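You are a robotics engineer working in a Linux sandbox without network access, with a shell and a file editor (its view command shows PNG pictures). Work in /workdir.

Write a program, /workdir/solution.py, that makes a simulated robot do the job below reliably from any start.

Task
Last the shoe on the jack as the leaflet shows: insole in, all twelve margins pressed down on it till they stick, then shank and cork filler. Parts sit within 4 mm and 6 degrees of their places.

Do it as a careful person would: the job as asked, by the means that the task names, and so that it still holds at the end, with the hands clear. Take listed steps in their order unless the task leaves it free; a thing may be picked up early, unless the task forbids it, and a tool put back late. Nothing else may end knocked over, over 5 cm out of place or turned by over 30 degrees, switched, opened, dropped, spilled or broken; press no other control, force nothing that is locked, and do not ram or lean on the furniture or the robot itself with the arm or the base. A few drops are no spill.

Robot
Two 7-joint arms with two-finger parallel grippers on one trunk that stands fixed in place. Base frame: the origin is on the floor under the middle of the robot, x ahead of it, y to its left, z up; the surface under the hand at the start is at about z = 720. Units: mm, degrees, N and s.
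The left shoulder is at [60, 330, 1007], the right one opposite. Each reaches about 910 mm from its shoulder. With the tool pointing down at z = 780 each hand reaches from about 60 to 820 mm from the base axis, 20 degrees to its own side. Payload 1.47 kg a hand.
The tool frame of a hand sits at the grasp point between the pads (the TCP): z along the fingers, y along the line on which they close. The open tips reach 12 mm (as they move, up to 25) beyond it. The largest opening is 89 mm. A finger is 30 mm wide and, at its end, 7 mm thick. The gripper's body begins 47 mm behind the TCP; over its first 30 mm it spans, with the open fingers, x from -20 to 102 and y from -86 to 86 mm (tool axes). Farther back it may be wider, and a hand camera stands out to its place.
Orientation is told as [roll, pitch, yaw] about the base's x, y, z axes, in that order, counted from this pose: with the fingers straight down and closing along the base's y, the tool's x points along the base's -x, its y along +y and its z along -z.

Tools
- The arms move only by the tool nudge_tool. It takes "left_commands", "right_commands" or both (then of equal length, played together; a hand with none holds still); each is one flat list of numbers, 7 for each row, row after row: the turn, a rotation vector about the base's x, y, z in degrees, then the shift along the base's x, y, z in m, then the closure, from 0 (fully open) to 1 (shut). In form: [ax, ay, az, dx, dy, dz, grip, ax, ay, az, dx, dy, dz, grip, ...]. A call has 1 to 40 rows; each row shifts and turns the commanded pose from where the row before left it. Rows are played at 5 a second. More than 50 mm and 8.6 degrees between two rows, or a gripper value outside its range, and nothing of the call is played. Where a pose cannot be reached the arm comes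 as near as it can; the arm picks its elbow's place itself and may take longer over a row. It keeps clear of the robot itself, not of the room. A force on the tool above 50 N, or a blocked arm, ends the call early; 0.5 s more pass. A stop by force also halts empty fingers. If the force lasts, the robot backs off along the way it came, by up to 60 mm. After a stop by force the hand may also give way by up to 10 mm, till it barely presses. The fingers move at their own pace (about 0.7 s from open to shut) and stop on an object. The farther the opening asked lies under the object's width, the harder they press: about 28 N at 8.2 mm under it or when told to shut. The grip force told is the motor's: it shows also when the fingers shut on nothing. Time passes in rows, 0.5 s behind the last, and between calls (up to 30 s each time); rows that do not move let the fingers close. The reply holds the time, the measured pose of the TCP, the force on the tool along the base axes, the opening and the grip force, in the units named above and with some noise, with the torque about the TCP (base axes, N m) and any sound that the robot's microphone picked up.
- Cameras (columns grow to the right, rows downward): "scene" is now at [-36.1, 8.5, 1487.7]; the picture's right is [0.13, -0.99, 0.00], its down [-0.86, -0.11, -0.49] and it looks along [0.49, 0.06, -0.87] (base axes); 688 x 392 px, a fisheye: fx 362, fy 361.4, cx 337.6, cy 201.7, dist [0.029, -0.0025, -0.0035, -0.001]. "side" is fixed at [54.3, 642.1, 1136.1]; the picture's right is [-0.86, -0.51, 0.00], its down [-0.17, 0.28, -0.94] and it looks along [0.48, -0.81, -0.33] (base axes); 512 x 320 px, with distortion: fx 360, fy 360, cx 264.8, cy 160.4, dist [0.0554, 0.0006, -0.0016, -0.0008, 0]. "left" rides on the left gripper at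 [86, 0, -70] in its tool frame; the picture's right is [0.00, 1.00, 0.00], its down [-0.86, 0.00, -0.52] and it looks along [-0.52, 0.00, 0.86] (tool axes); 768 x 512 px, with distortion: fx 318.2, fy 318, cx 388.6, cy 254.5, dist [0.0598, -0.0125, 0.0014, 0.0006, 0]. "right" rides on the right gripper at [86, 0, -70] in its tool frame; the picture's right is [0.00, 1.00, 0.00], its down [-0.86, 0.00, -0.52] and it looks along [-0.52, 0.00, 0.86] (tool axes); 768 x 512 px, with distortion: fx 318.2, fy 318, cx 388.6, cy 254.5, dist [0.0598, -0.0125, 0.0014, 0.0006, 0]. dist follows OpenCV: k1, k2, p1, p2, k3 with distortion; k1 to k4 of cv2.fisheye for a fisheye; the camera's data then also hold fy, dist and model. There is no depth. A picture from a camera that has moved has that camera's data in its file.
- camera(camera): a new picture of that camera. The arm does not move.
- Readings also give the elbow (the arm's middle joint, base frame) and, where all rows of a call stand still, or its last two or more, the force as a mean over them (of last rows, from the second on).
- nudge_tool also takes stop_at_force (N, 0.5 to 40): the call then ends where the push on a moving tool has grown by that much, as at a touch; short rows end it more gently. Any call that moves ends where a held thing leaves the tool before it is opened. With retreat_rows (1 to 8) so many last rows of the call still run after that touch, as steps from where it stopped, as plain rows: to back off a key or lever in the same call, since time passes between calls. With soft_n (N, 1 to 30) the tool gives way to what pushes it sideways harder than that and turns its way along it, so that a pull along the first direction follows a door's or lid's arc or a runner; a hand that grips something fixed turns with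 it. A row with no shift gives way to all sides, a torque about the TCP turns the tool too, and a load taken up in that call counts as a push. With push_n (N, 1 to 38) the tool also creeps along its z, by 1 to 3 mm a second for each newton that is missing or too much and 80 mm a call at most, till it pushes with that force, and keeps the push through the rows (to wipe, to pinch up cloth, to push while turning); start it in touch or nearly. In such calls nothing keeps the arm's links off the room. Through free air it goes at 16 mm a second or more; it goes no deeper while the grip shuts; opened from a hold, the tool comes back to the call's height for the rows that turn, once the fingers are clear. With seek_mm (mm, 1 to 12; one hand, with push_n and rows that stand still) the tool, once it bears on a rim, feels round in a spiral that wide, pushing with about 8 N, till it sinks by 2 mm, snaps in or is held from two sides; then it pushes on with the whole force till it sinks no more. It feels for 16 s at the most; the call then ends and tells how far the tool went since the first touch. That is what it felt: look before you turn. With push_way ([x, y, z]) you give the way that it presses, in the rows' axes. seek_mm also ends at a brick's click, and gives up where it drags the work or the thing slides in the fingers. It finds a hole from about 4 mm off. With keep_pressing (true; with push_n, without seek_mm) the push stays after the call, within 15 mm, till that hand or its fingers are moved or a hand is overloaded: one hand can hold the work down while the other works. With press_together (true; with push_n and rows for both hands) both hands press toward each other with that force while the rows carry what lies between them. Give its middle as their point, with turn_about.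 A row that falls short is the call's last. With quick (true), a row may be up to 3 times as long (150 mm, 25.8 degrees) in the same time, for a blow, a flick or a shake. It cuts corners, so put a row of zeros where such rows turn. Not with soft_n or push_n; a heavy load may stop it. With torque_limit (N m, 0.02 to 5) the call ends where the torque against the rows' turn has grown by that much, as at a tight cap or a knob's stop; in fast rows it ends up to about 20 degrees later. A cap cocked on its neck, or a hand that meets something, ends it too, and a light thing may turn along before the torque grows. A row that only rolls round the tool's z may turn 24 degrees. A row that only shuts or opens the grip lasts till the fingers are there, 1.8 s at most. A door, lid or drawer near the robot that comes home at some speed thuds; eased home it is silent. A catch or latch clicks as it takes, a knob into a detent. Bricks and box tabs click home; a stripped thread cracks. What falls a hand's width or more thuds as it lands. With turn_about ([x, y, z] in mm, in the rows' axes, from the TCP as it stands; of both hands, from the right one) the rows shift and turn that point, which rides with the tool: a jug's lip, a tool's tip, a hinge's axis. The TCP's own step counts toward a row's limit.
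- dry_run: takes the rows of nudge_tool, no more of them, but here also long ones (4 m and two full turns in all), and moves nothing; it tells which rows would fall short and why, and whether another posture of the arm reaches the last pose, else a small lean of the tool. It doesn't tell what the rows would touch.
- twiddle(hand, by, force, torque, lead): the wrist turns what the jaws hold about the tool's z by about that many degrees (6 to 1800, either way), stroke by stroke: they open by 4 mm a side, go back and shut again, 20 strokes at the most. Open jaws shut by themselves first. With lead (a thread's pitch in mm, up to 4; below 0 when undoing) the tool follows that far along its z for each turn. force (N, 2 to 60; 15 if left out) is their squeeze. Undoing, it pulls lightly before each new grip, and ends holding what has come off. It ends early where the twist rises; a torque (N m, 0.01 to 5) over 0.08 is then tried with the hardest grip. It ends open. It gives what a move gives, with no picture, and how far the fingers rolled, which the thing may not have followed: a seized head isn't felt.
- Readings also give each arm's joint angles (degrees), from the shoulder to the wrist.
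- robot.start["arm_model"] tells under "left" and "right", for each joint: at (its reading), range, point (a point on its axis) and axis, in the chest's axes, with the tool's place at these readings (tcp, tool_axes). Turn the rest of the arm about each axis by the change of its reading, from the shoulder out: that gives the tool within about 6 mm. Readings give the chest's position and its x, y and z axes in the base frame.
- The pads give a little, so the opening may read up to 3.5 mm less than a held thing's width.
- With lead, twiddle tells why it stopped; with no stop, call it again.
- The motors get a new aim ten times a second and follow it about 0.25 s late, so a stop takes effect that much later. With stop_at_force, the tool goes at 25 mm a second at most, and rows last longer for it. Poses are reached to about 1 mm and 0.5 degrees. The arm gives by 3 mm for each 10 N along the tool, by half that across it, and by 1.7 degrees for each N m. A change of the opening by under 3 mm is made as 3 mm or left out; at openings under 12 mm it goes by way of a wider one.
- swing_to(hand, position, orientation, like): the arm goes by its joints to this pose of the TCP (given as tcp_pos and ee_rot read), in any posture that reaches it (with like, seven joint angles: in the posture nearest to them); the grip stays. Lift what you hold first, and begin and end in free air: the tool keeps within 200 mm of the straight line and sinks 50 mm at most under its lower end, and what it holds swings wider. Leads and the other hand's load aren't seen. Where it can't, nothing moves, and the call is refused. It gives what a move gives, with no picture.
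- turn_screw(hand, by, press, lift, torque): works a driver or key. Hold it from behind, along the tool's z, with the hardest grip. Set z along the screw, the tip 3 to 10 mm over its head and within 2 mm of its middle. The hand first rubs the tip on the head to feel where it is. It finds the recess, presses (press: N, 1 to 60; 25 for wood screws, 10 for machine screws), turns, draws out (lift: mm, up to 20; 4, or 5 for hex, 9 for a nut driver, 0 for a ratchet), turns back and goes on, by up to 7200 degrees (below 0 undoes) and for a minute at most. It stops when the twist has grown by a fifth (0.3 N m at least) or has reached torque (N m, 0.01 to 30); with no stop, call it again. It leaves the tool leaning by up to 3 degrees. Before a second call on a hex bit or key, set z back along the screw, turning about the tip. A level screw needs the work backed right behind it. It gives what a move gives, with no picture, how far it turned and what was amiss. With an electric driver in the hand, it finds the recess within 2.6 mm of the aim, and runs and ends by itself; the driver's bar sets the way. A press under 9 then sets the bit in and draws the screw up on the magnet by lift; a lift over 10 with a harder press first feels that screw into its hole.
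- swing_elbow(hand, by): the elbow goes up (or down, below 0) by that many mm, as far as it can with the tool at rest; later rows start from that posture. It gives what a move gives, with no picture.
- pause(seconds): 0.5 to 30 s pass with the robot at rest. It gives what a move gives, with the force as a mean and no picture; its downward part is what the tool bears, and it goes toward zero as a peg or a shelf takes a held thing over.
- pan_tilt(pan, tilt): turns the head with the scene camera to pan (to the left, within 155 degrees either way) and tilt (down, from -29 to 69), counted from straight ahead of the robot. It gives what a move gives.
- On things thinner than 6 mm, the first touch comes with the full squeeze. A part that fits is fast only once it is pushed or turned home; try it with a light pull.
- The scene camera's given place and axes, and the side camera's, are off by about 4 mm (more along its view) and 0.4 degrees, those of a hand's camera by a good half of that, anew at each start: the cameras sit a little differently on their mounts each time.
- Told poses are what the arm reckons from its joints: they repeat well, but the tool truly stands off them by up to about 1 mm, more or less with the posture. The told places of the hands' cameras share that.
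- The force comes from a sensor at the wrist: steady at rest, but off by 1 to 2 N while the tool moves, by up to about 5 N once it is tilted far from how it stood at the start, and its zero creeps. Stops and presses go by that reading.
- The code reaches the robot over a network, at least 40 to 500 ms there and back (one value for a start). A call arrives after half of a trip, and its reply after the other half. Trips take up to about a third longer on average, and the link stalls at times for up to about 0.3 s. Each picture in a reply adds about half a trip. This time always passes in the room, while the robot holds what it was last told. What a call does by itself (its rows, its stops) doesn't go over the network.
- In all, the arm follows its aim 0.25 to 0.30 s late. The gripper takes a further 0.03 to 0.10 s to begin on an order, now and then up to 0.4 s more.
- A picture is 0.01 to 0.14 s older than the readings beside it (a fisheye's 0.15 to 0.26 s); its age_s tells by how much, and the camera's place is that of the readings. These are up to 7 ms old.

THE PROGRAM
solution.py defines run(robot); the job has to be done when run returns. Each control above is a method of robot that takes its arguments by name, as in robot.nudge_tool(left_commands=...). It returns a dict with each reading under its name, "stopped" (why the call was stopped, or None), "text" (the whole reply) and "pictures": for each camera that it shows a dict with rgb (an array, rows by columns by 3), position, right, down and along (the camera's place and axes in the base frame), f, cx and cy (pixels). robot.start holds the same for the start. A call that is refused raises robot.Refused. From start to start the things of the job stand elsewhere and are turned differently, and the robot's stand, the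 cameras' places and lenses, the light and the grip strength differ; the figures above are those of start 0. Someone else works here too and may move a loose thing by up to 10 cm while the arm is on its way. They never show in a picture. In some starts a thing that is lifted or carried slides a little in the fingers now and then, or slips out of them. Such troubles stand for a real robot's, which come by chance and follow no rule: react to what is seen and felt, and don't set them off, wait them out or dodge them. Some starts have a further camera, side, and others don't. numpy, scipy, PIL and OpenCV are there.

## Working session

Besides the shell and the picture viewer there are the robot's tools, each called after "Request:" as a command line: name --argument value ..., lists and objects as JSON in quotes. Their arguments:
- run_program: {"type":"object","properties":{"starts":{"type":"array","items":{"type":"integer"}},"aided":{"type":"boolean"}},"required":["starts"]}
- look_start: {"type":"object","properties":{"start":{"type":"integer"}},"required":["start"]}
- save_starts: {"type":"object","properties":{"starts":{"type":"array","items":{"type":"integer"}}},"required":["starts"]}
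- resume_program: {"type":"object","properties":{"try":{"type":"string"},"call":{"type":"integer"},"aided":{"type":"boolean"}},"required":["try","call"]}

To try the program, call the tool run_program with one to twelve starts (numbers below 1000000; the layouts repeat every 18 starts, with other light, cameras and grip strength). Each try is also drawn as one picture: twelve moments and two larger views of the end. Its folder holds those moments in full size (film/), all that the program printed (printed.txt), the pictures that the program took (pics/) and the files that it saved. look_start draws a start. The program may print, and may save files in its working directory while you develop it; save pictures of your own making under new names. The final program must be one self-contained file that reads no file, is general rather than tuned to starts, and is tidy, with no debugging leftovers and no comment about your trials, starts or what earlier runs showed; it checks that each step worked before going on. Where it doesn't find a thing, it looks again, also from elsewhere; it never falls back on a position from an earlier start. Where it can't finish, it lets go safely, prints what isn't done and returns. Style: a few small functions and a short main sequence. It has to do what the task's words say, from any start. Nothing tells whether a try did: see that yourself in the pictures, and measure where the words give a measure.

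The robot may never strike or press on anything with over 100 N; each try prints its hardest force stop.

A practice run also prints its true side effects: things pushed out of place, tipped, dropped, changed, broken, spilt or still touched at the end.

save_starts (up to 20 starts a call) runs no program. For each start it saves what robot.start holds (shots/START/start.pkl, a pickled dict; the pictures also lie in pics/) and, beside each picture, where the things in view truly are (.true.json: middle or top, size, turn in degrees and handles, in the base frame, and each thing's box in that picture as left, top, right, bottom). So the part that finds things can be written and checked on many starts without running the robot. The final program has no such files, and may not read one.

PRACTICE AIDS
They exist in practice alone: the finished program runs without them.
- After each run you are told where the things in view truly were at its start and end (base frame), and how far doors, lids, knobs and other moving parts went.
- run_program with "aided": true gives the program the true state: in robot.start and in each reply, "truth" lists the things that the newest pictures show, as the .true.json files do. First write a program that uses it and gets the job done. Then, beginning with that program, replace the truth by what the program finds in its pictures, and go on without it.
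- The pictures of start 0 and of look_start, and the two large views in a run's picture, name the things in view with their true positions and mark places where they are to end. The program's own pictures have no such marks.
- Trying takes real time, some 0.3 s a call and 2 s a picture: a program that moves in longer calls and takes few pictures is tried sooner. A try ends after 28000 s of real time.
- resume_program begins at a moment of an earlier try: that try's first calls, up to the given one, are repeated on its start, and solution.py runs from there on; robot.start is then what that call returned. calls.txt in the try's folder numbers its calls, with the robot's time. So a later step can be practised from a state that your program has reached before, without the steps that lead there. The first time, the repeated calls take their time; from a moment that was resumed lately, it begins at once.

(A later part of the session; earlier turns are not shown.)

```bash
cd /workdir && ls && wc -l src/*.py dev/*.py && cat dev/hook.py && cat dev/build.sh
```

```text
dev
pics
runs
shots
solution.py
src
src_v1
start0
tab.py
   66 src/a_head.py
  213 src/b_vision.py
  142 src/c_motion.py
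  360 src/d_task.py
   18 dev/clear.py
   20 dev/col.py
   15 dev/drop.py
   58 dev/fing.py
   24 dev/fing2.py
   72 dev/hook.py
    7 dev/kin.py
   36 dev/lib0.py
   16 dev/mont.py
   49 dev/outl.py
   17 dev/ov.py
   27 dev/refit.py
    7 dev/slide.py
   16 dev/t_fit.py
   19 dev/t_search.py
   11 dev/tlib.py
   36 dev/vis.py
 1229 total


# ================= dev hook
import pickle as _pk
np.set_printoptions(precision=1,suppress=True,linewidth=200)
_NAME={'insole':'riveted insole board','shank':'wooden shank','cork filler':'cork filler'}
_S=dict(all={},n=0,truth={},t=0,fits=[])
def _par(M): return np.r_[M[:3,3],Rotation.from_matrix(M[:3,:3]).as_euler('xyz',degrees=True)[::-1]]
class _R:
    def __init__(s,r): s._r=r; s.start=r.start; s.Refused=r.Refused
    def __getattr__(s,k):
        f=getattr(s._r,k)
        def g(**kw):
            _S['n']+=1;r=f(**kw)
            if k=='camera': _S['pic']=_S['n'];_S['k']=_S.get('k',-1)+1
            if r.get('truth'): _S['truth']={t['name']:t for t in r['truth']};_S.setdefault('all',{}).update(_S['truth'])
            if k=='nudge_tool':
                h='left' if 'left_commands' in kw else 'right';_S['t']=r['t']
                short=[str(v)[:70] for q,v in r.items() if 'out of reach' in q]
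                if short: print(' ',_S['n'],'SHORT',short)
                if r['stopped'] or short or ('push_n' in kw and (kw['push_n']!=10 or abs(r[h+'_wrist_force'][2]-10)>2.5 or abs(r[h+'_ee_rot'][1])>2)) or 'sound' in r['text'].lower() or 'heard' in r['text'].lower():
                    ex=[l[:90] for l in r['text'].split('\n') if not l.startswith(('t:','left','right','chest','head','stop'))]
                    print(' ',_S['n'],'t',r['t'],h,r[h+'_tcp_pos'],r[h+'_ee_rot'],'F',r[h+'_wrist_force'],'w',r[h+'_gripper_width'],(r['stopped'] or '').replace('the force on the tool changed by as much as','touch'+' '*99)[11:110].strip(),ex or '')
            return r
        return g
def _wrap(name,show):
    f=globals()[name]
    def g(*a,**k):
        r=f(*a,**k);show(r,*a,**k);return r
    globals()[name]=g
def _fit(r,view,like,part,guess,*a):
    P,s=r;t=_S['truth'].get(_NAME.get(part.name));e=''
    if t:
        top=t['centre'][2]+(-0.3 if part.name=='insole' else 2)
        e=f"err {_par(np.linalg.inv(pose(*t['centre'][:2],top,t['yaw']))@P)[:4]} tilt {t['tilt']}"
    print(_S['n'],'fit',part.name,_par(P),'share %.2f'%s,e)
    _S['fits'].append(dict(pic=_S['pic'],k=_S['k'],part=part.name,rivets=part.outline is None,frame=view.frame,guess=guess,P=P,share=s,truth=_S['truth'],args=a))
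_wrap('fit_part',_fit)
_wrap('fit_mount',lambda r,*a:print(_S['n'],'mount',_par(r[0]),round(r[1],2)))
_wrap('search',lambda r,v,l,p,c,h,*a:print(_S['n'],'search',p.name,h,round(r[0],2),_par(r[1])[[0,1,3]]))
_wrap('make_room',lambda r,b,h,p,f,g:print(_S['n'],'room',p.name,round(clearance(b,f@g,p.grip[4]+7),1),'slid',r))
_wrap('choose_grip',lambda r,*a:print(_S['n'],'grip',r[0].side,_par(r[1])))
_wrap('pick',lambda r,b,p,*a:print(_S['n'],'picked',p.name,'w',r[0].read('gripper_width'),_par(r[1])))
_wrap('put',lambda r,h,p,held,place,*a:print(_S['n'],'put',p.name,r,'place',_par(h.shoe@place)))
_wrap('settle',lambda r,h,p,*a:print(_S['n'],'settle',p.name,r))
_wrap('rub',lambda r,h,t,f,m=None,**k:print(_S['n'],'rub',_par(t),f,None if m is None else _par(m@t)-_par(t)))
_wrap('find_rivets',lambda r,h:print(_S['n'],'rivets',_par(r)))
def _keep(r,b):
    _S.setdefault('states',{})[_S['n']]=dict(shoe=b.shoe,shoe_top=b.shoe_top,rest_slid=b.rest_slid,hands=[{k:getattr(h,k) for k in('opening','mount','table_colour','shoe')} for h in b.hands]);print(_S['n'],'STATE')
    _pk.dump(_S['states'],open('states.pkl','wb'))
for _n in('find_shoe','lay_insole','last_margins','lay_shank'): _wrap(_n,_keep)
_wrap('standing_margins',lambda r,*a:print(_S['n'],'standing',r,{k[10:-7]:v['now'] for k,v in _S['truth'].items() if 'now' in v and k[10:-7] in a[1]}))
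def _end(robot):
    T={t['name']:t for t in robot.camera(camera='scene').get('truth',[])};T={**_S['all'],**T}
    A,B=[],[]
    for g in MARGINS:
        for n,m in g.items():
            t=T.get(f'jack shoe {n} margin')
            if t: A.append(complex(m[0],29 if n=='inner waist' else m[1]));B.append(complex(*t['pivot'][:2]))
    if not A: return
    A=np.array(A);B=np.array(B);r=((B-B.mean())*np.conj(A-A.mean())).sum();y=45*round(np.degrees(np.angle(r))/45);r=np.exp(1j*np.radians(y));c=B.mean()-r*A.mean()
    o=[]
    for n,p in(('riveted insole board',0),('wooden shank',-37-2.4j),('cork filler',72.8-.3j)):
        t=T[n];e=(complex(*t['centre'][:2])-c)/r-p;o.append('%s(%.1f,%.1f z%d y%d t%d)'%(n[:1],e.real,e.imag,t['centre'][2],t['yaw']-y,t['tilt']))
    print('END t%d'%_S['t'],*o,'up',[k[10:-7] for k,t in T.items() if t.get('now',0)>2 and 'margin' in k])
_run=run
def run(robot):
    import sys,io,contextlib
    with open('log.txt','w') as f,contextlib.redirect_stdout(f):
        try: _run(_R(robot));_end(robot)
        finally: _pk.dump(_S['fits'],open('fits.pkl','wb'))
    print([l for l in open('log.txt') if 'Not done' in l])
#!/bin/bash
cd /workdir; cat src/a_head.py src/b_vision.py src/c_motion.py src/d_task.py $1 > solution.py; python3 -c "import ast;ast.parse(open('solution.py').read())"
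```

```bash
cd /workdir && cat src/a_head.py src/b_vision.py
```

```text
"""Last a shoe on the jack: insole, twelve margins, shank, cork filler.

Units are mm, degrees and N. A pose is a 4 x 4 matrix in the base frame. A part's
frame lies in its top face, x toward the toe. A hand's frame lies at the TCP and is
parallel to the base frame while the fingers point down and close along y.
"""
from collections import namedtuple

import cv2
import numpy as np
from scipy.ndimage import map_coordinates
from scipy.optimize import least_squares
from scipy.spatial.transform import Rotation

TABLE_TOP, REST_BOARD, REST_BATTENS, LAST_TOP, HINGE = 720, 740, 750, 834, 837
SAFE_HEIGHT, TRAVEL_HEIGHT, LOOK_HEIGHT, OPEN = 890, 925, 1030, 88.7

SOLE = np.array([
    (-141, -2.5), (-138, -13.5), (-132.7, -20.6), (-125.2, -25.6), (-113.7, -29.2), (-89.8, -31.2),
    (-44.7, -29.8), (-14.8, -32.1), (-2.3, -34.4), (20.2, -39.9), (42.2, -42.9), (54.2, -43.4),
    (73.2, -41.4), (86.7, -38.7), (105.3, -31.3), (127.8, -19.8), (136, -14.1), (141, -7.7),
    (141, 12.3), (136.2, 21), (124.7, 28.6), (109.3, 35.9), (97.8, 39.8), (85.8, 42.5),
    (72.8, 43.3), (57.8, 43), (43.3, 40.8), (20.2, 30.8), (5.2, 25.6), (-13.3, 21.7), (-28.3, 22.2),
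    (-50.3, 24.5), (-73.8, 29), (-91.8, 30.1), (-113.3, 29.6), (-122.8, 27.4), (-132.3, 21.8),
    (-138.2, 13.8), (-141, 4.5)])
CORK_SHAPE = np.array([
    (-48.8, -17.1), (-47, -20.5), (-44.5, -22), (-29.7, -23.7), (-18, -23.9), (-1.2, -22.4),
    (9.5, -20.2), (28.5, -12.2), (45.8, -2.8), (48.5, 0.1), (49, 5.9), (46, 9.9), (32, 17),
    (13.3, 23.3), (0.5, 24.1), (-14.2, 23.8), (-24, 22.8), (-45.5, 13.2), (-48.7, 9.4)])
SHANK_SHAPE = np.array([(-50, -4), (-46, -8), (46, -8), (50, -4),
                        (50, 4), (46, 8), (-46, 8), (-50, 4)], float)

# colours: the ends of the part's range, as log red/green, log green/blue and log brightness
#   counted from the table's; spread: how far they stray.
# dots: (x, y, z, radius) of rivets or holes.
# grip: (x, y, depth of the fingertips, yaw, width).
# play: how far it may lie off its place, along and across, before it is slid there.
Part = namedtuple('Part', 'name outline colours spread dots thickness grip play', defaults=[(), 0, None, None])
LAST = Part('last', SOLE, ((-0.2, 0.05, 0.2), (-0.28, 0.4, -0.1)), (0.07, 0.12, 0.5))
INSOLE = Part('insole', SOLE, ((0.01, 0.15, 0), (0.03, 0.26, -0.4)), (0.03, 0.055, 0.45),
              dots=((-72, -2.7, 1.2, 2.4), (-2, -2.7, 1.2, 2.4)),
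              thickness=3.4, grip=(-26, -4.1, 5.5, -3.4, 56), play=(1.8, 1.8))
SHANK = Part('shank', SHANK_SHAPE, ((0.1, -0.13, -0.3), (0.34, 0.16, -0.55)), (0.05, 0.07, 0.35),
             dots=((-35, 0, 0, 2.75), (35, 0, 0, 2.75)),
             thickness=4, grip=(0, 0, 4.5, 0, 16), play=(2, 2))
CORK = Part('cork filler', CORK_SHAPE, ((0.24, 0.33, -0.1), (0.34, 0.52, -0.4)), (0.06, 0.1, 0.4),
            thickness=4, grip=(-7, 0, 4.5, 2.6, 47), play=(1.8, 1.2))
SHANK_ON_INSOLE, CORK_ON_LAST = (-37, -2.7, 4), (72.8, -1, 7.4)

# The margins in the leaflet's order: the middle of the hinge and its heading, inward to its left.
MARGINS = (
    {'toe tip': (142.5, 3, 90), 'inner toe': (111.6, 36, 157.6), 'outer toe': (111.6, -30, 26)},
    {'inner ball': (50.5, 44, 190.4), 'outer ball': (51.6, -45, 0.6),
     'inner waist': (-19.5, 27, 184), 'outer waist': (-19.5, -36, -7.5)},
    {'inner quarter': (-83.5, 31, 175.4), 'outer quarter': (-83.8, -33, -0.6),
     'inner heel corner': (-126.5, 28, 207.3), 'outer heel corner': (-126.5, -27, -28.1),
     'heel back': (-142.8, 0, -90)})

# The corners of the shut fingertips, in the hand's frame.
FINGERTIPS = np.array([(x, y, -25) for x in (-15, 15) for y in (-7, 7)])

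# The straight edges of the open right-side finger against what lies behind it, in the hand's frame.
FINGER_EDGES = np.array([
    (13.96, -44.35, 22.29, 13.98, -44.35, -8.35), (9.29, -44.35, -10.84, -10.81, -44.35, -10.9),
    (-15, -47.2, -11.27, -15, -51.27, -11.24), (-15, -52.26, -8.75, -15, -52.27, 4.58),
    (-14, -53.91, 6.95, -14, -54.02, 26.57), (-17, -52.55, 29.46, -17, -55.13, 30.04)]).reshape(-1, 2, 3)


# ---------------------------------------------------------------- geometry

def pose(x=0., y=0., z=0., yaw=0., pitch=0., roll=0.):
    matrix = np.eye(4)
    matrix[:3, :3] = Rotation.from_euler('xyz', [roll, pitch, yaw], degrees=True).as_matrix()
    matrix[:3, 3] = x, y, z
    return matrix


def apply(frame, points):
    return np.asarray(points, float) @ frame[:3, :3].T + frame[:3, 3]


def heading(frame):
    return np.degrees(np.arctan2(frame[1, 0], frame[0, 0]))


def tilt(frame):
    return np.degrees(np.arccos(min(frame[2, 2], 1)))


def wrap(angle, period=360):
    return (angle + period / 2) % period - period / 2


def raised(frame, by):
    return pose(z=by) @ frame


def at_height(frame, z):
    return raised(frame, z - frame[2, 3])


def levelled(frame):
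    return pose(*frame[:3, 3], heading(frame))


def relative(frame, base):
    return np.linalg.inv(base) @ frame


def distance(frame, other):
    """The level distance between two frames."""
    return np.linalg.norm((frame - other)[:2, 3])


def rim(outline, count=120):
    """Evenly spaced points on an anticlockwise outline, and their outward normals."""
    ring = np.vstack([outline, outline[:1]])
    run = np.r_[0, np.cumsum(np.linalg.norm(np.diff(ring, axis=0), axis=1))]
    at = np.linspace(0, run[-1], count, endpoint=False)
    points = np.column_stack([np.interp(at, run, ring[:, 0]), np.interp(at, run, ring[:, 1]), 0 * at])
    normals = np.cross(np.roll(points, -1, 0) - np.roll(points, 1, 0), [0, 0, 1])
    return points, normals / np.linalg.norm(normals, axis=1, keepdims=True)


# ---------------------------------------------------------------- vision

class View:
    """A picture with its camera; mount corrects the camera's told place."""

    def __init__(self, picture, mount=np.eye(4)):
        self.picture = picture
        self.frame = np.eye(4)
        self.frame[:3] = np.column_stack([picture[k] for k in ('right', 'down', 'along', 'position')])
        self.frame = self.frame @ mount
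        self.rgb = cv2.GaussianBlur(np.asarray(picture['rgb'], np.float32), (0, 0), 0.8)
        log = np.log(self.rgb + 10)
        self.colours = np.dstack([log[..., 0] - log[..., 1], log[..., 1] - log[..., 2], log[..., 1]])

    def project(self, points):
        p, k = self.picture, self.picture['dist']
        local = (points - self.frame[:3, 3]) @ self.frame[:3, :3]
        x, y = (local[..., i] / np.maximum(local[..., 2], 1e-3) for i in (0, 1))
        r2 = x * x + y * y + 1e-12
        if p['model'] == 'fisheye':
            angle = np.arctan(np.sqrt(r2))
            scale = angle * np.polyval([*k[3::-1], 1], angle ** 2) / np.sqrt(r2)
            x, y = x * scale, y * scale
        else:
            r2 = np.minimum(r2, 3)
            scale = 1 + r2 * (k[0] + r2 * (k[1] + r2 * k[4]))
            x, y = (x * scale + 2 * k[2] * x * y + k[3] * (r2 + 2 * x * x),
                    y * scale + 2 * k[3] * x * y + k[2] * (r2 + 2 * y * y))
        return np.stack([p['cx'] + p['f'] * x, p['cy'] + p['fy'] * y], -1)

    def table_colour(self):
        """The commonest colour among the light, wood-like pixels."""
        pixels = self.colours[::3, ::3].reshape(-1, 3)
        colour = np.array([0.105, 0.2, 5.05])
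        for width in (0.09, 0.06, 0.04, 0.04):
            near = (abs(pixels - colour) < [0.7 * width, width, 0.6]).all(1)
            if near.any():
                colour = np.median(pixels[near], 0)
        return colour

    def likeness(self, part, table_colour):
        """How well each pixel has the part's colour, from 0 to 1."""
        first, last = (table_colour + part.colours) / part.spread
        away, axis = self.colours / part.spread - first, last - first
        away -= np.clip(away @ axis / (axis @ axis), 0, 1)[..., None] * axis
        return np.exp(-0.5 * (away ** 2).sum(2)).astype(np.float32)


def sample(image, pixels):
    pixels = np.clip(pixels, -9, 2000).astype(np.float32)
    return cv2.remap(image, pixels[..., 0], pixels[..., 1], cv2.INTER_LINEAR)


def search(view, likeness, part, centre, height, radius, cell=2.):
    """The level pose within radius of centre whose outline best holds the part's colour."""
    half = int((abs(part.outline).max() + 12) / cell)
    steps = np.arange(-half - int(radius / cell), half + int(radius / cell) + 1) * cell
    x, y = np.meshgrid(centre[0] + steps, centre[1] + steps)
    top_view = sample(likeness, view.project(np.dstack([x, y, np.full_like(x, height)])))
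    best = (-1, None)
    for yaw in range(0, 360, 4):
        corners = part.outline @ pose(yaw=yaw)[:2, :2].T / cell + half
        inside = np.zeros((2 * half + 1,) * 2, np.uint8)
        cv2.fillPoly(inside, [np.int32(corners * 16)], 1, shift=4)
        around = cv2.dilate(inside, np.ones((3, 3), np.uint8), iterations=int(9 / cell)) - inside
        template = np.float32(inside / inside.sum() - around / around.sum())
        _, score, _, (i, j) = cv2.minMaxLoc(cv2.matchTemplate(top_view, template, cv2.TM_CCORR))
        if score > best[0]:
            best = (score, pose(x[j + half, i + half], y[j + half, i + half], height, yaw))
    return best


def fit_edges(view, likeness, edges, spread, reaches):
    """Fit a model to the picture's edges; returns its parameters and the share that fits.

    edges(x) gives the pixels of the model's points and a normal pointing out of it at each.
    The parameters x are expected within spread of zero; reaches are search widths in pixels.
    """
    x = np.zeros(len(spread))
    contrast = view.rgb @ np.float32([[1, 0, 0.1], [-1, 1, 0.1], [0, -1, 0.1]])
    height, width = likeness.shape
    for reach in reaches:
        pixels, normals = edges(x)
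        offsets = np.arange(-reach - 3, reach + 3.01, 0.25)
        lines = pixels[:, None] + offsets[:, None] * normals[:, None]
        along = normals[:, None, ::-1] * [1, -1]
        colour, like = (sum(sample(image, lines + k * along) for k in (-1.5, 0, 1.5)) / 3
                        for image in (contrast, likeness))
        step = np.linalg.norm(colour[:, 16:-8] - colour[:, 8:-16], axis=2)
        leaves = np.clip(like[:, :-24] - like[:, 24:], 0, 1)
        rows = np.arange(len(pixels))
        best = (np.sqrt(step) * np.minimum(leaves, 0.3)).argmax(1)
        found = lines[rows, best + 12]
        visible = ((pixels > 3) & (pixels < [width - 4, height - 4])).all(1)
        weight = visible * np.minimum(leaves[rows, best] / 0.2, 1) * np.minimum(step[rows, best] / 4, 1)

        def misses(x):
            return ((edges(x)[0] - found) * normals).sum(1)

        scale = max(reach / 5, 0.5)
        x = least_squares(lambda x: np.r_[weight * robust(misses(x), scale), x / spread], x,
                          x_scale=spread, max_nfev=15).x
    return x, np.mean((abs(misses(x)) < 1.5) & (weight > 0.4))


def robust(misses, scale):
    """Residuals whose squares give the Cauchy loss."""
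    return np.sign(misses) * np.sqrt(np.log1p((misses / scale) ** 2))


def pixel_normals(view, points, tangents):
    pixels = view.project(points)
    along = view.project(points + 0.3 * tangents) - pixels
    along /= np.linalg.norm(along, axis=1, keepdims=True) + 1e-9
    return pixels, along[:, ::-1] * [-1, 1]


def fit_part(view, likeness, part, guess, spread, reaches=(16, 8, 4, 2)):
    """The part's pose near guess; spread is for its own x, y, z, yaw, pitch and roll."""
    camera = apply(np.linalg.inv(guess), view.frame[:3, 3])
    points, normals = rim(part.outline) if part.outline is not None else np.zeros((2, 0, 3))
    points[((camera - points) * normals).sum(1) > 0, 2] -= part.thickness / 2
    tangents = np.cross([0, 0, 1], normals)
    for *centre, radius in part.dots:
        axis = (camera - centre) / np.linalg.norm(camera - centre) if centre[2] else [0, 0, 1]
        ring = np.cross(axis, rim(np.array([(1, 0), (0, 1), (-1, 0), (0, -1)]), 12)[0])
        ring /= np.linalg.norm(ring, axis=1, keepdims=True)
        points = np.vstack([points, centre + radius * ring])
        tangents = np.vstack([tangents, np.cross(ring, axis)])

    def edges(x):
        frame = guess @ pose(*x)
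        return pixel_normals(view, apply(frame, points), tangents @ frame[:3, :3].T)

    x, share = fit_edges(view, likeness, edges, np.array(spread, float), reaches)
    return guess @ pose(*x), share


def fit_mount(picture, hand):
    """How a hand's camera really sits, from the outlines of its open fingers."""
    view = View(picture)
    told = view.frame
    lines = [np.linspace(a, b, int(np.linalg.norm(b - a) / 2) + 2) for a, b in FINGER_EDGES]
    points = np.vstack(lines)
    tangents = np.vstack([np.gradient(line, axis=0) for line in lines])
    points = apply(hand, np.vstack([points, points * [1, -1, 1]]))
    tangents = np.vstack([tangents, tangents * [-1, 1, -1]]) @ hand[:3, :3].T

    def edges(x):
        view.frame = told @ pose(*x)
        return pixel_normals(view, points, tangents)

    dark = np.clip(1 - view.rgb.mean(2) / 160, 0, 1)
    x, share = fit_edges(view, dark, edges, np.array([2, 2, 2, .25, .25, .25]), (24, 12, 6, 3, 2))
    return pose(*x), share
```

```bash
cd /workdir && cat src/c_motion.py
```

```text
# ---------------------------------------------------------------- motion

class Unfinished(Exception):
    """A step that could not be done."""


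def finger_length(opening):
    """How far the fingertips reach beyond the TCP."""
    return np.interp(opening, [0, 17, 35, 53, 71, OPEN], [25, 25.3, 24.4, 22.3, 18.4, 12])


def touching(spot, yaw, side=(1, 0), lean=0):
    """The frame of a hand that leans to that side and has its shut fingertips on the spot."""
    axis = np.array([-side[1], side[0], 0]) / np.hypot(*side[:2])
    tool = pose(yaw=yaw)
    tool[:3, :3] = Rotation.from_rotvec(axis * lean, degrees=True).as_matrix() @ tool[:3, :3]
    corners = apply(tool, FINGERTIPS)
    return pose(*spot - np.average(corners, 0, np.exp(-corners[:, 2]))) @ tool


class Hand:
    """One arm with its gripper and camera, and the last's pose as this hand measures it."""

    def __init__(self, robot, side):
        self.robot, self.side, self.reading = robot, side, robot.start
        self.sign = 1 if side == 'left' else -1
        self.shoulder = np.array([60, 330 * self.sign])
        self.opening, self.taken_from = OPEN, None
        self.mount, self.table_colour, self.shoe = np.eye(4), None, None

    def read(self, name):
        return self.reading[f'{self.side}_{name}']

    def frame(self):
        return pose(*self.read('tcp_pos'), *self.read('ee_rot')[::-1])

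    def easy_yaw(self, yaw):
        """The yaw, kept away from the end of the wrist's range."""
        return self.sign * max(self.sign * wrap(yaw), -20)

    def coordinates(self, frame):
        """Position, yaw, pitch and roll, with the yaw within the range that the wrist can turn."""
        roll, pitch, yaw = Rotation.from_matrix(frame[:3, :3]).as_euler('xyz', degrees=True)
        middle = 105 * self.sign
        return np.r_[frame[:3, 3], middle + wrap(yaw - middle), pitch, roll]

    def rows(self, targets, step, turn):
        rows, here = [], self.frame()
        for target in targets:
            start, end = self.coordinates(here), self.coordinates(target)
            count = max(np.linalg.norm((end - start)[:3]) / step, abs(end - start)[3:].sum() / turn, 1)
            for point in np.linspace(start, end, int(np.ceil(count)) + 1)[1:]:
                there = pose(*point)
                rotation = Rotation.from_matrix(there[:3, :3] @ here[:3, :3].T).as_rotvec(degrees=True)
                rows.append([*rotation, *(there - here)[:3, 3] / 1000])
                here = there
        return rows

    def commands(self, rows):
        closure = 1 - self.opening / OPEN
        return {f'{self.side}_commands': [float(value) for row in rows for value in (*row, closure)]}

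    def reaches(self, *targets):
        return 'every row is in reach' in self.robot.dry_run(**self.commands(self.rows(targets, 2000, 100)))

    def move(self, *targets, step=45, rest=0, **options):
        """Go through the targets by step mm a row, then stand for rest rows; False if cut short."""
        rows = self.rows(targets, step, 8) + [[0] * 6] * rest
        for first in range(0, len(rows), 40):
            self.reading = self.robot.nudge_tool(**self.commands(rows[first:first + 40]), **options)
            if self.reading['stopped'] or any('out of reach' in key for key in self.reading):
                return False
        return True

    def travel(self, target, step=45):
        """Go up, across above the shoe, and down to the target; False if cut short."""
        up, over = (at_height(frame, max(frame[2, 3], TRAVEL_HEIGHT)) for frame in (self.frame(), target))
        if self.move(up, over, target, step=step):
            return True
        out_of_reach = not self.reading['stopped'] and self.frame()[2, 3] > SAFE_HEIGHT
        return out_of_reach and self.move(over, target, step=step)

    def rise(self, step=25):
        self.move(at_height(self.frame(), TRAVEL_HEIGHT), step=step)

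    def feel(self, target, step=4, force=4):
        """Go slowly to the target; False if something is touched on the way."""
        return self.move(target, step=step, stop_at_force=force)

    def press(self, force, *targets, step=3):
        """Press down with that force, on the spot or while going through the targets."""
        self.move(*targets, step=step, rest=2 if targets else 10, push_n=force, push_way=[0, 0, -1])

    def grip(self, opening):
        self.opening = min(max(opening, 0), OPEN)
        self.move(rest=2)

    def holds(self, part):
        return abs(self.read('gripper_width') - part.grip[4]) < 4

    def let_go(self):
        self.grip(self.opening + 15)
        self.taken_from = None
        self.rise(step=15)

    def put_back(self):
        """Set a held part down where it was taken from."""
        if self.taken_from is not None and self.travel(at_height(self.taken_from, TRAVEL_HEIGHT), 25):
            self.feel(self.taken_from, step=3, force=3)
            self.let_go()

    def park(self):
        """Go to the hand's own side of the bench; False if it does not get there."""
        home = pose(330, 350 * self.sign, 1060)
        return distance(self.frame(), home) < 10 or self.travel(home) or self.travel(home)

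    def view(self):
        return View(self.robot.camera(camera=self.side)['pictures'][self.side], self.mount)

    def look_from(self, spot, height, yaw=0):
        """A view with the TCP at that height and the camera as near above the spot as it gets."""
        wanted = pose(*spot[:2], height, self.easy_yaw(yaw)) @ pose(x=86)
        back = self.shoulder - wanted[:2, 3]
        frames = [pose(*back * by / np.linalg.norm(back)) @ wanted for by in range(0, 200, 25)]
        self.opening = OPEN
        self.travel(next(filter(self.reaches, frames), wanted))
        return self.view()

    def likeness(self, view, part):
        return view.likeness(part, self.table_colour)

    def calibrate(self, shoe):
        """Learn the camera's mount and the table's colour from a picture beside the shoe."""
        for along in (-60, 0, -120):
            view = self.look_from(apply(shoe, [along, 110 * self.sign, 0]), LOOK_HEIGHT)
            mount, share = fit_mount(view.picture, self.frame())
            if share > 0.6:
                self.mount, self.table_colour = mount, view.table_colour()
                return
        raise Unfinished(f'the {self.side} camera does not show its fingers')
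```

```bash
cd /workdir && cat src/d_task.py
```

```text
# ---------------------------------------------------------------- finding things

class Bench:
    """The robot's hands and what is known of the shoe."""

    def __init__(self, robot):
        self.robot = robot
        self.left, self.right = self.hands = Hand(robot, 'left'), Hand(robot, 'right')
        self.shoe = None
        self.shoe_top = HINGE + 23
        self.rest_slid = 0

    def use(self, hand):
        """Make way for this hand."""
        for other in self.hands:
            if other is not hand and not other.park():
                raise Unfinished(f'the {other.side} hand does not get out of the way')
        return hand

    def hands_for(self, frame):
        """Both hands, first the one on the side of the shoe where the frame lies."""
        return self.hands if relative(frame, self.shoe)[1, 3] > 20 else self.hands[::-1]

    def overview(self, part, centre, height, radius):
        """Where the head's camera sees the part, roughly."""
        self.use(None)
        view = View(self.robot.camera(camera='scene')['pictures']['scene'])
        return search(view, view.likeness(part, view.table_colour()), part, centre, height, radius)


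def measure_last(hand, rough):
    """The last's pose as this hand sees it, or None."""
    hand.calibrate(rough)
    view = hand.look_from(apply(rough, [-110, 0, 0]), LOOK_HEIGHT, heading(rough))
    score, guess = search(view, hand.likeness(view, LAST), LAST, rough[:2, 3], LAST_TOP, 60)
    if score < 0.3:
        return None
    view = hand.look_from(apply(guess, [-132, 0, 0]), 960, heading(guess))
    found, share = fit_part(view, hand.likeness(view, LAST), LAST, guess, (4, 4, .01, 3, .01, .01))
    return found if share > 0.45 else None


def find_shoe(bench):
    for pan in (None, 0, -25, 25):
        if pan is not None:
            bench.robot.pan_tilt(pan=pan, tilt=55)
        score, rough = bench.overview(LAST, (500, 0), LAST_TOP, 400)
        if score < 0.25:
            continue
        for hand in bench.right, bench.left:
            bench.shoe = hand.shoe = measure_last(bench.use(hand), rough)
        if all(hand.shoe is not None for hand in bench.hands):
            return
    raise Unfinished('the last was not found')


def recognise(hand, view, part, centre):
    """The part's pose in a view from above, on whichever level it lies, or None."""
    likeness = hand.likeness(view, part)
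    best, best_share = None, 0.62
    for level in (REST_BATTENS, TABLE_TOP, HINGE):
        score, guess = search(view, likeness, part, centre, level + part.thickness, 200)
        if score > 0.2:
            found, share = fit_part(view, likeness, part, guess, (4, 4, 4, 4, 2, 2), (8, 4, 3, 2))
            share -= 0.005 * abs(found[2, 3] - guess[2, 3])
            if share > best_share:
                best, best_share = found, share
    if best is not None and part is SHANK and abs(heading(relative(best, hand.shoe))) > 90:
        return best @ pose(yaw=180)
    return best


def locate(bench, part, near=None):
    """Look for the part where it was last, where the head sees it, then round the jack."""
    def places():
        if near is not None:
            yield near
        yield bench.overview(part, bench.shoe[:2, 3], REST_BATTENS + part.thickness, 330)[1]
        for along in (0, -170, 120):
            for across in (-130, 130):
                yield bench.shoe @ pose(along, across)

    for place in places():
        hand = bench.use(bench.hands_for(place)[0])
        outward = bench.shoe[:2, 1] * 35 * hand.sign
        view = hand.look_from(place[:2, 3] + outward - [100, 0], LOOK_HEIGHT)
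        found = recognise(hand, view, part, place[:2, 3])
        if found is not None:
            return found
    raise Unfinished(f'the {part.name} was not found')


def refit(hand, part, guess, view=None):
    """The part's pose in a new picture if it lies about as guessed, else None."""
    view = view or hand.view()
    found, share = fit_part(view, hand.likeness(view, part), part, guess, (3, 3, 2, 3, 2, 2))
    return found if share > 0.35 else None


# ---------------------------------------------------------------- picking and placing

def grip_frame(part, turn):
    """The hand's frame in the part's, for a grip from the heel (turn 0) or from the toe (180)."""
    x, y, depth, yaw, width = part.grip
    return pose(x, y, finger_length(width) - depth, yaw + turn)


def clearance(bench, frame, opening):
    """The gap between the shoe's outline and those parts of the gripper that go below its top."""
    knuckle = np.interp(opening, [8, 30, 64, OPEN], [56, 65, 78.5, 86])
    boxes = [(-15, 15, opening / 2 + 8, -25), (-9, 9, knuckle, 40), (-37, 37, 52, 47),
             (-105, 0, 22, 65), (0, 60, 35, 80)]
    points = np.vstack([rim(np.array([(x0, -y), (x1, -y), (x1, y), (x0, y)]), 40)[0] + [0, 0, z]
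                        for x0, x1, y, z in boxes])
    low = apply(relative(frame, bench.shoe), points[apply(frame, points)[:, 2] < bench.shoe_top])
    return min((-cv2.pointPolygonTest(np.float32(SOLE), (x, y), True) for x, y, _ in low), default=99)


def choose_grip(bench, part, found, place):
    """A hand and a grip with which both the part and its place are in reach."""
    for hand in bench.hands_for(found):
        bench.use(hand)
        for turn in (0, 180):
            grip = grip_frame(part, turn)
            take, give = (frame @ grip @ pose(yaw=-4 * hand.sign) for frame in (found, hand.shoe @ place))
            if hand.reaches(at_height(take, TRAVEL_HEIGHT), take, at_height(give, TRAVEL_HEIGHT), give):
                return hand, grip
    raise Unfinished(f'the {part.name} is out of reach')


def rub(hand, touch, force, motion=None, step=3):
    """Press with the shut fingertips at the touch, and take what lies there along by the motion."""
    hand.opening = 0
    if hand.travel(at_height(touch, TRAVEL_HEIGHT)) and hand.feel(raised(touch, 8)):
        if not hand.feel(raised(touch, -5), step=1, force=1.5):
            hand.press(force)
            if motion is not None:
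                hand.press(force, motion @ hand.frame(), step=step)
    hand.rise()


def make_room(bench, hand, part, found, grip):
    """Slide the part away from the jack if the gripper would not fit; False if there is no need."""
    needed = 11 if part is INSOLE else 8
    away = bench.shoe[:3, 1] * np.sign(relative(found, bench.shoe)[1, 3])
    gaps = [clearance(bench, pose(*away * by) @ found @ grip, part.grip[4] + 7) for by in range(60)]
    if gaps[0] >= needed - 4 or found[2, 3] > LAST_TOP - 10:
        return False
    by = np.searchsorted(np.maximum.accumulate(gaps), needed + 3)
    on_rest = abs(found[2, 3] - part.thickness - REST_BATTENS) < 6
    spot, force = found[:3, 3], 3
    if on_rest and part is INSOLE:
        spot, by = apply(found, [-15, 0, 0]) - 10 * away, min(by, 30)
    elif on_rest and bench.rest_slid < 40:
        spot, force = np.r_[apply(found, [74 if part is SHANK else -74, 0, 0])[:2], REST_BOARD], 8
        by = min(by, 42 - bench.rest_slid)
        bench.rest_slid += by
    for lean in range(0, 41, 10):
        touch = touching(spot, heading(found @ grip), away, lean)
        if clearance(bench, touch, 0) >= needed and hand.reaches(at_height(touch, TRAVEL_HEIGHT), touch):
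            rub(hand, touch, force, pose(*away * by))
            return True
    raise Unfinished(f'the {part.name} lies too near the jack')


def take(hand, part, found, grip):
    """Grip the part and lift it; its pose in the hand, or None with the hand empty."""
    width = part.grip[4]
    hand.opening = width + 7
    if not (hand.travel(at_height(found @ grip, TRAVEL_HEIGHT)) and hand.feel(raised(found @ grip, 25), 5)):
        return None
    seen = refit(hand, part, found)
    if seen is None or distance(seen, found) > 6:
        return None
    target = (levelled(seen) if tilt(seen) < 5 else seen) @ grip
    hand.feel(target, step=2, force=3)
    if hand.frame()[2, 3] > target[2, 3] + 3:
        return None
    hand.grip(width - 9)
    hand.taken_from = hand.frame()
    hand.move(raised(hand.frame(), 20), step=5)
    held = refit(hand, part, hand.frame() @ np.linalg.inv(grip)) if hand.holds(part) else None
    if held is None:
        hand.feel(raised(hand.taken_from, 1), step=2)
        hand.let_go()
        return None
    return relative(held, hand.frame())


def pick(bench, part, place, near):
    """Find the part and take it; the hand, and the part's pose in that hand."""
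    for _ in range(7):
        near = locate(bench, part, near)
        found = levelled(near) if tilt(near) < 5 else near
        hand, grip = choose_grip(bench, part, found, place)
        if not make_room(bench, hand, part, found, grip):
            held = take(hand, part, found, grip)
            if held is not None:
                return hand, held
    raise Unfinished(f'the {part.name} could not be picked up')


def put(hand, part, held, place):
    """Bring the held part down over its place and let it go; False if it is lost on the way."""
    target = raised(hand.shoe @ place, 12 if part is INSOLE else 0)
    over = raised(target @ np.linalg.inv(held), 36)
    if not hand.move(at_height(hand.frame(), over[2, 3]), over, step=25) and hand.holds(part):
        raise Unfinished(f'the way to the shoe is blocked for the {part.name}')
    for height, step in ((16, 4), (0, 1)):
        if not hand.holds(part):
            break
        seen = refit(hand, part, hand.frame() @ held)
        if seen is not None:
            held = relative(seen, hand.frame())
        if not hand.feel(raised(target @ np.linalg.inv(held), height), step, force=2):
            break
    kept = hand.holds(part)
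    hand.let_go()
    return kept


def inspect(hand, part, target):
    """The part's pose counted from the target, or None if it does not lie about there."""
    heel = part.outline[:, 0].min()
    view = hand.look_from(apply(target, [heel, 0, 0]), 900 - 0.42 * heel, heading(target))
    seen = refit(hand, part, target, view)
    if seen is None or distance(seen, target) > 6:
        seen = recognise(hand, view, part, target[:2, 3])
    if seen is None or distance(seen, target) > 20 or tilt(seen) > 8:
        return None
    error = relative(seen, target)
    return error if abs(error[2, 3]) < 7 and abs(heading(error)) < 20 else None


def close_enough(error, play, turn):
    return np.linalg.norm(error[:2, 3] / play) < 1 and abs(heading(error)) < turn and error[2, 3] < 2


def settle(hand, part, place):
    """Check the part in the shoe and slide it to its place; False if it has to be taken again."""
    target, yaw = hand.shoe @ place, heading(hand.frame())
    if part is not INSOLE:
        rub(hand, touching(target[:3, 3], yaw), 4)
    error, slack = inspect(hand, part, target), 0.4
    for _ in range(4):
        if error is None or close_enough(error, part.play, 2.5):
            break
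        way = -error[:2, 3] / (np.linalg.norm(error[:2, 3]) + 1e-6)
        start = target @ pose(*error[:2, 3], 0, heading(error))
        rub(hand, touching(start[:3, 3], yaw), 2.5, target @ pose(*way * slack) @ np.linalg.inv(start), 1)
        error = inspect(hand, part, target)
        if error is not None:
            slack = np.clip(slack - error[:2, 3] @ way, 0, 2.5)
    return error is not None and close_enough(error, 3, 4.5)


def lay(bench, part, place):
    """Lay the part in its place, which is told in the last's frame."""
    near = None
    for _ in range(5):
        hand, held = pick(bench, part, place, near)
        if put(hand, part, held, place) and settle(hand, part, place):
            return
        near = hand.frame()
    raise Unfinished(f'the {part.name} is not in its place')


# ---------------------------------------------------------------- the job

def hinge_frame(shoe, margin):
    return shoe @ pose(*margin[:2], HINGE - LAST_TOP, margin[2])


def fold(hand, margin):
    """Sweep a margin inward with the shut fingertips and press it down; False if out of reach."""
    hinge = hinge_frame(hand.shoe, margin)
    across = wrap(margin[2], 180)
    yaw = hand.easy_yaw(heading(hand.shoe) + (across if abs(across) < 45 else 0))
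    side = hand.shoulder - hinge[:2, 3]
    for lean in (0, 8, 14, 20, 26):
        tool = touching(np.zeros(3), yaw, side, lean)
        front = (apply(tool, FINGERTIPS) @ hinge[:3, 1]).max()
        path = [pose(*apply(hinge, [0, inward, up])) @ tool
                for inward, up in ((-17 - front, 35), (-17 - front, 12), (-front, 12), (9, 6), (9, 35))]
        if hand.reaches(pose(*-12 * side / np.linalg.norm(side)) @ path[0], *path):
            break
    else:
        return False
    hand.opening = 0
    if hand.move(at_height(hand.frame(), max(path[0][2, 3], hand.frame()[2, 3])), path[0]):
        if hand.move(*path[1:4], step=5, stop_at_force=8):
            hand.press(10)
        hand.move(at_height(hand.frame(), path[4][2, 3]), step=15)
    return True


def standing_margins(hand, margins):
    """The margins beside which the insole still shows."""
    middle = np.mean([x for x, _, _ in margins.values()])
    view = hand.look_from(apply(hand.shoe, [max(middle - 70, -132), 0, 0]), 930, heading(hand.shoe))
    likeness = hand.likeness(view, INSOLE)
    patch = np.array([[(along, inward, 3) for along in range(-6, 7, 2)] for inward in range(8, 13)])
    return [name for name, margin in margins.items()
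            if sample(likeness, view.project(apply(hinge_frame(hand.shoe, margin), patch))).mean() > 0.15]


def last_margins(bench):
    for margins in MARGINS:
        standing = list(margins)
        for _ in range(3):
            for name in standing:
                if not any(fold(bench.use(hand), margins[name]) for hand in (bench.right, bench.left)):
                    raise Unfinished(f'the {name} margin is out of reach')
            standing = standing_margins(bench.use(bench.right), margins)
            if not standing:
                break
        else:
            raise Unfinished(f'margins that do not stick: {", ".join(standing)}')
    bench.shoe_top = HINGE + 4


def find_rivets(hand):
    """The seated insole's pose in the last's frame, measured by its rivets."""
    insole = hand.shoe @ pose(z=INSOLE.thickness)
    for along in (-90, -110, -75):
        view = hand.look_from(apply(insole, [along, 0, 0]), 890, heading(insole))
        found, share = fit_part(view, hand.likeness(view, INSOLE), INSOLE._replace(outline=None),
                                insole, (2, 2, .01, .7, .01, .01), (12, 6, 3, 2))
        if share > 0.5:
            return relative(found, hand.shoe)
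    raise Unfinished('the rivets were not found')


def lay_insole(bench):
    lay(bench, INSOLE, pose(z=INSOLE.thickness))


def lay_shank(bench):
    lay(bench, SHANK, find_rivets(bench.use(bench.right)) @ pose(*SHANK_ON_INSOLE))


def lay_cork(bench):
    lay(bench, CORK, pose(*CORK_ON_LAST))


def run(robot):
    bench = Bench(robot)
    steps = {'insole': lay_insole, 'margins': last_margins, 'shank': lay_shank, 'cork filler': lay_cork}
    try:
        find_shoe(bench)
        for name, step in list(steps.items()):
            step(bench)
            del steps[name]
    except (Unfinished, robot.Refused) as reason:
        print(f'Not done: {", ".join(steps)} ({reason})')
    for hand in bench.hands:
        hand.put_back()
        hand.park()
```

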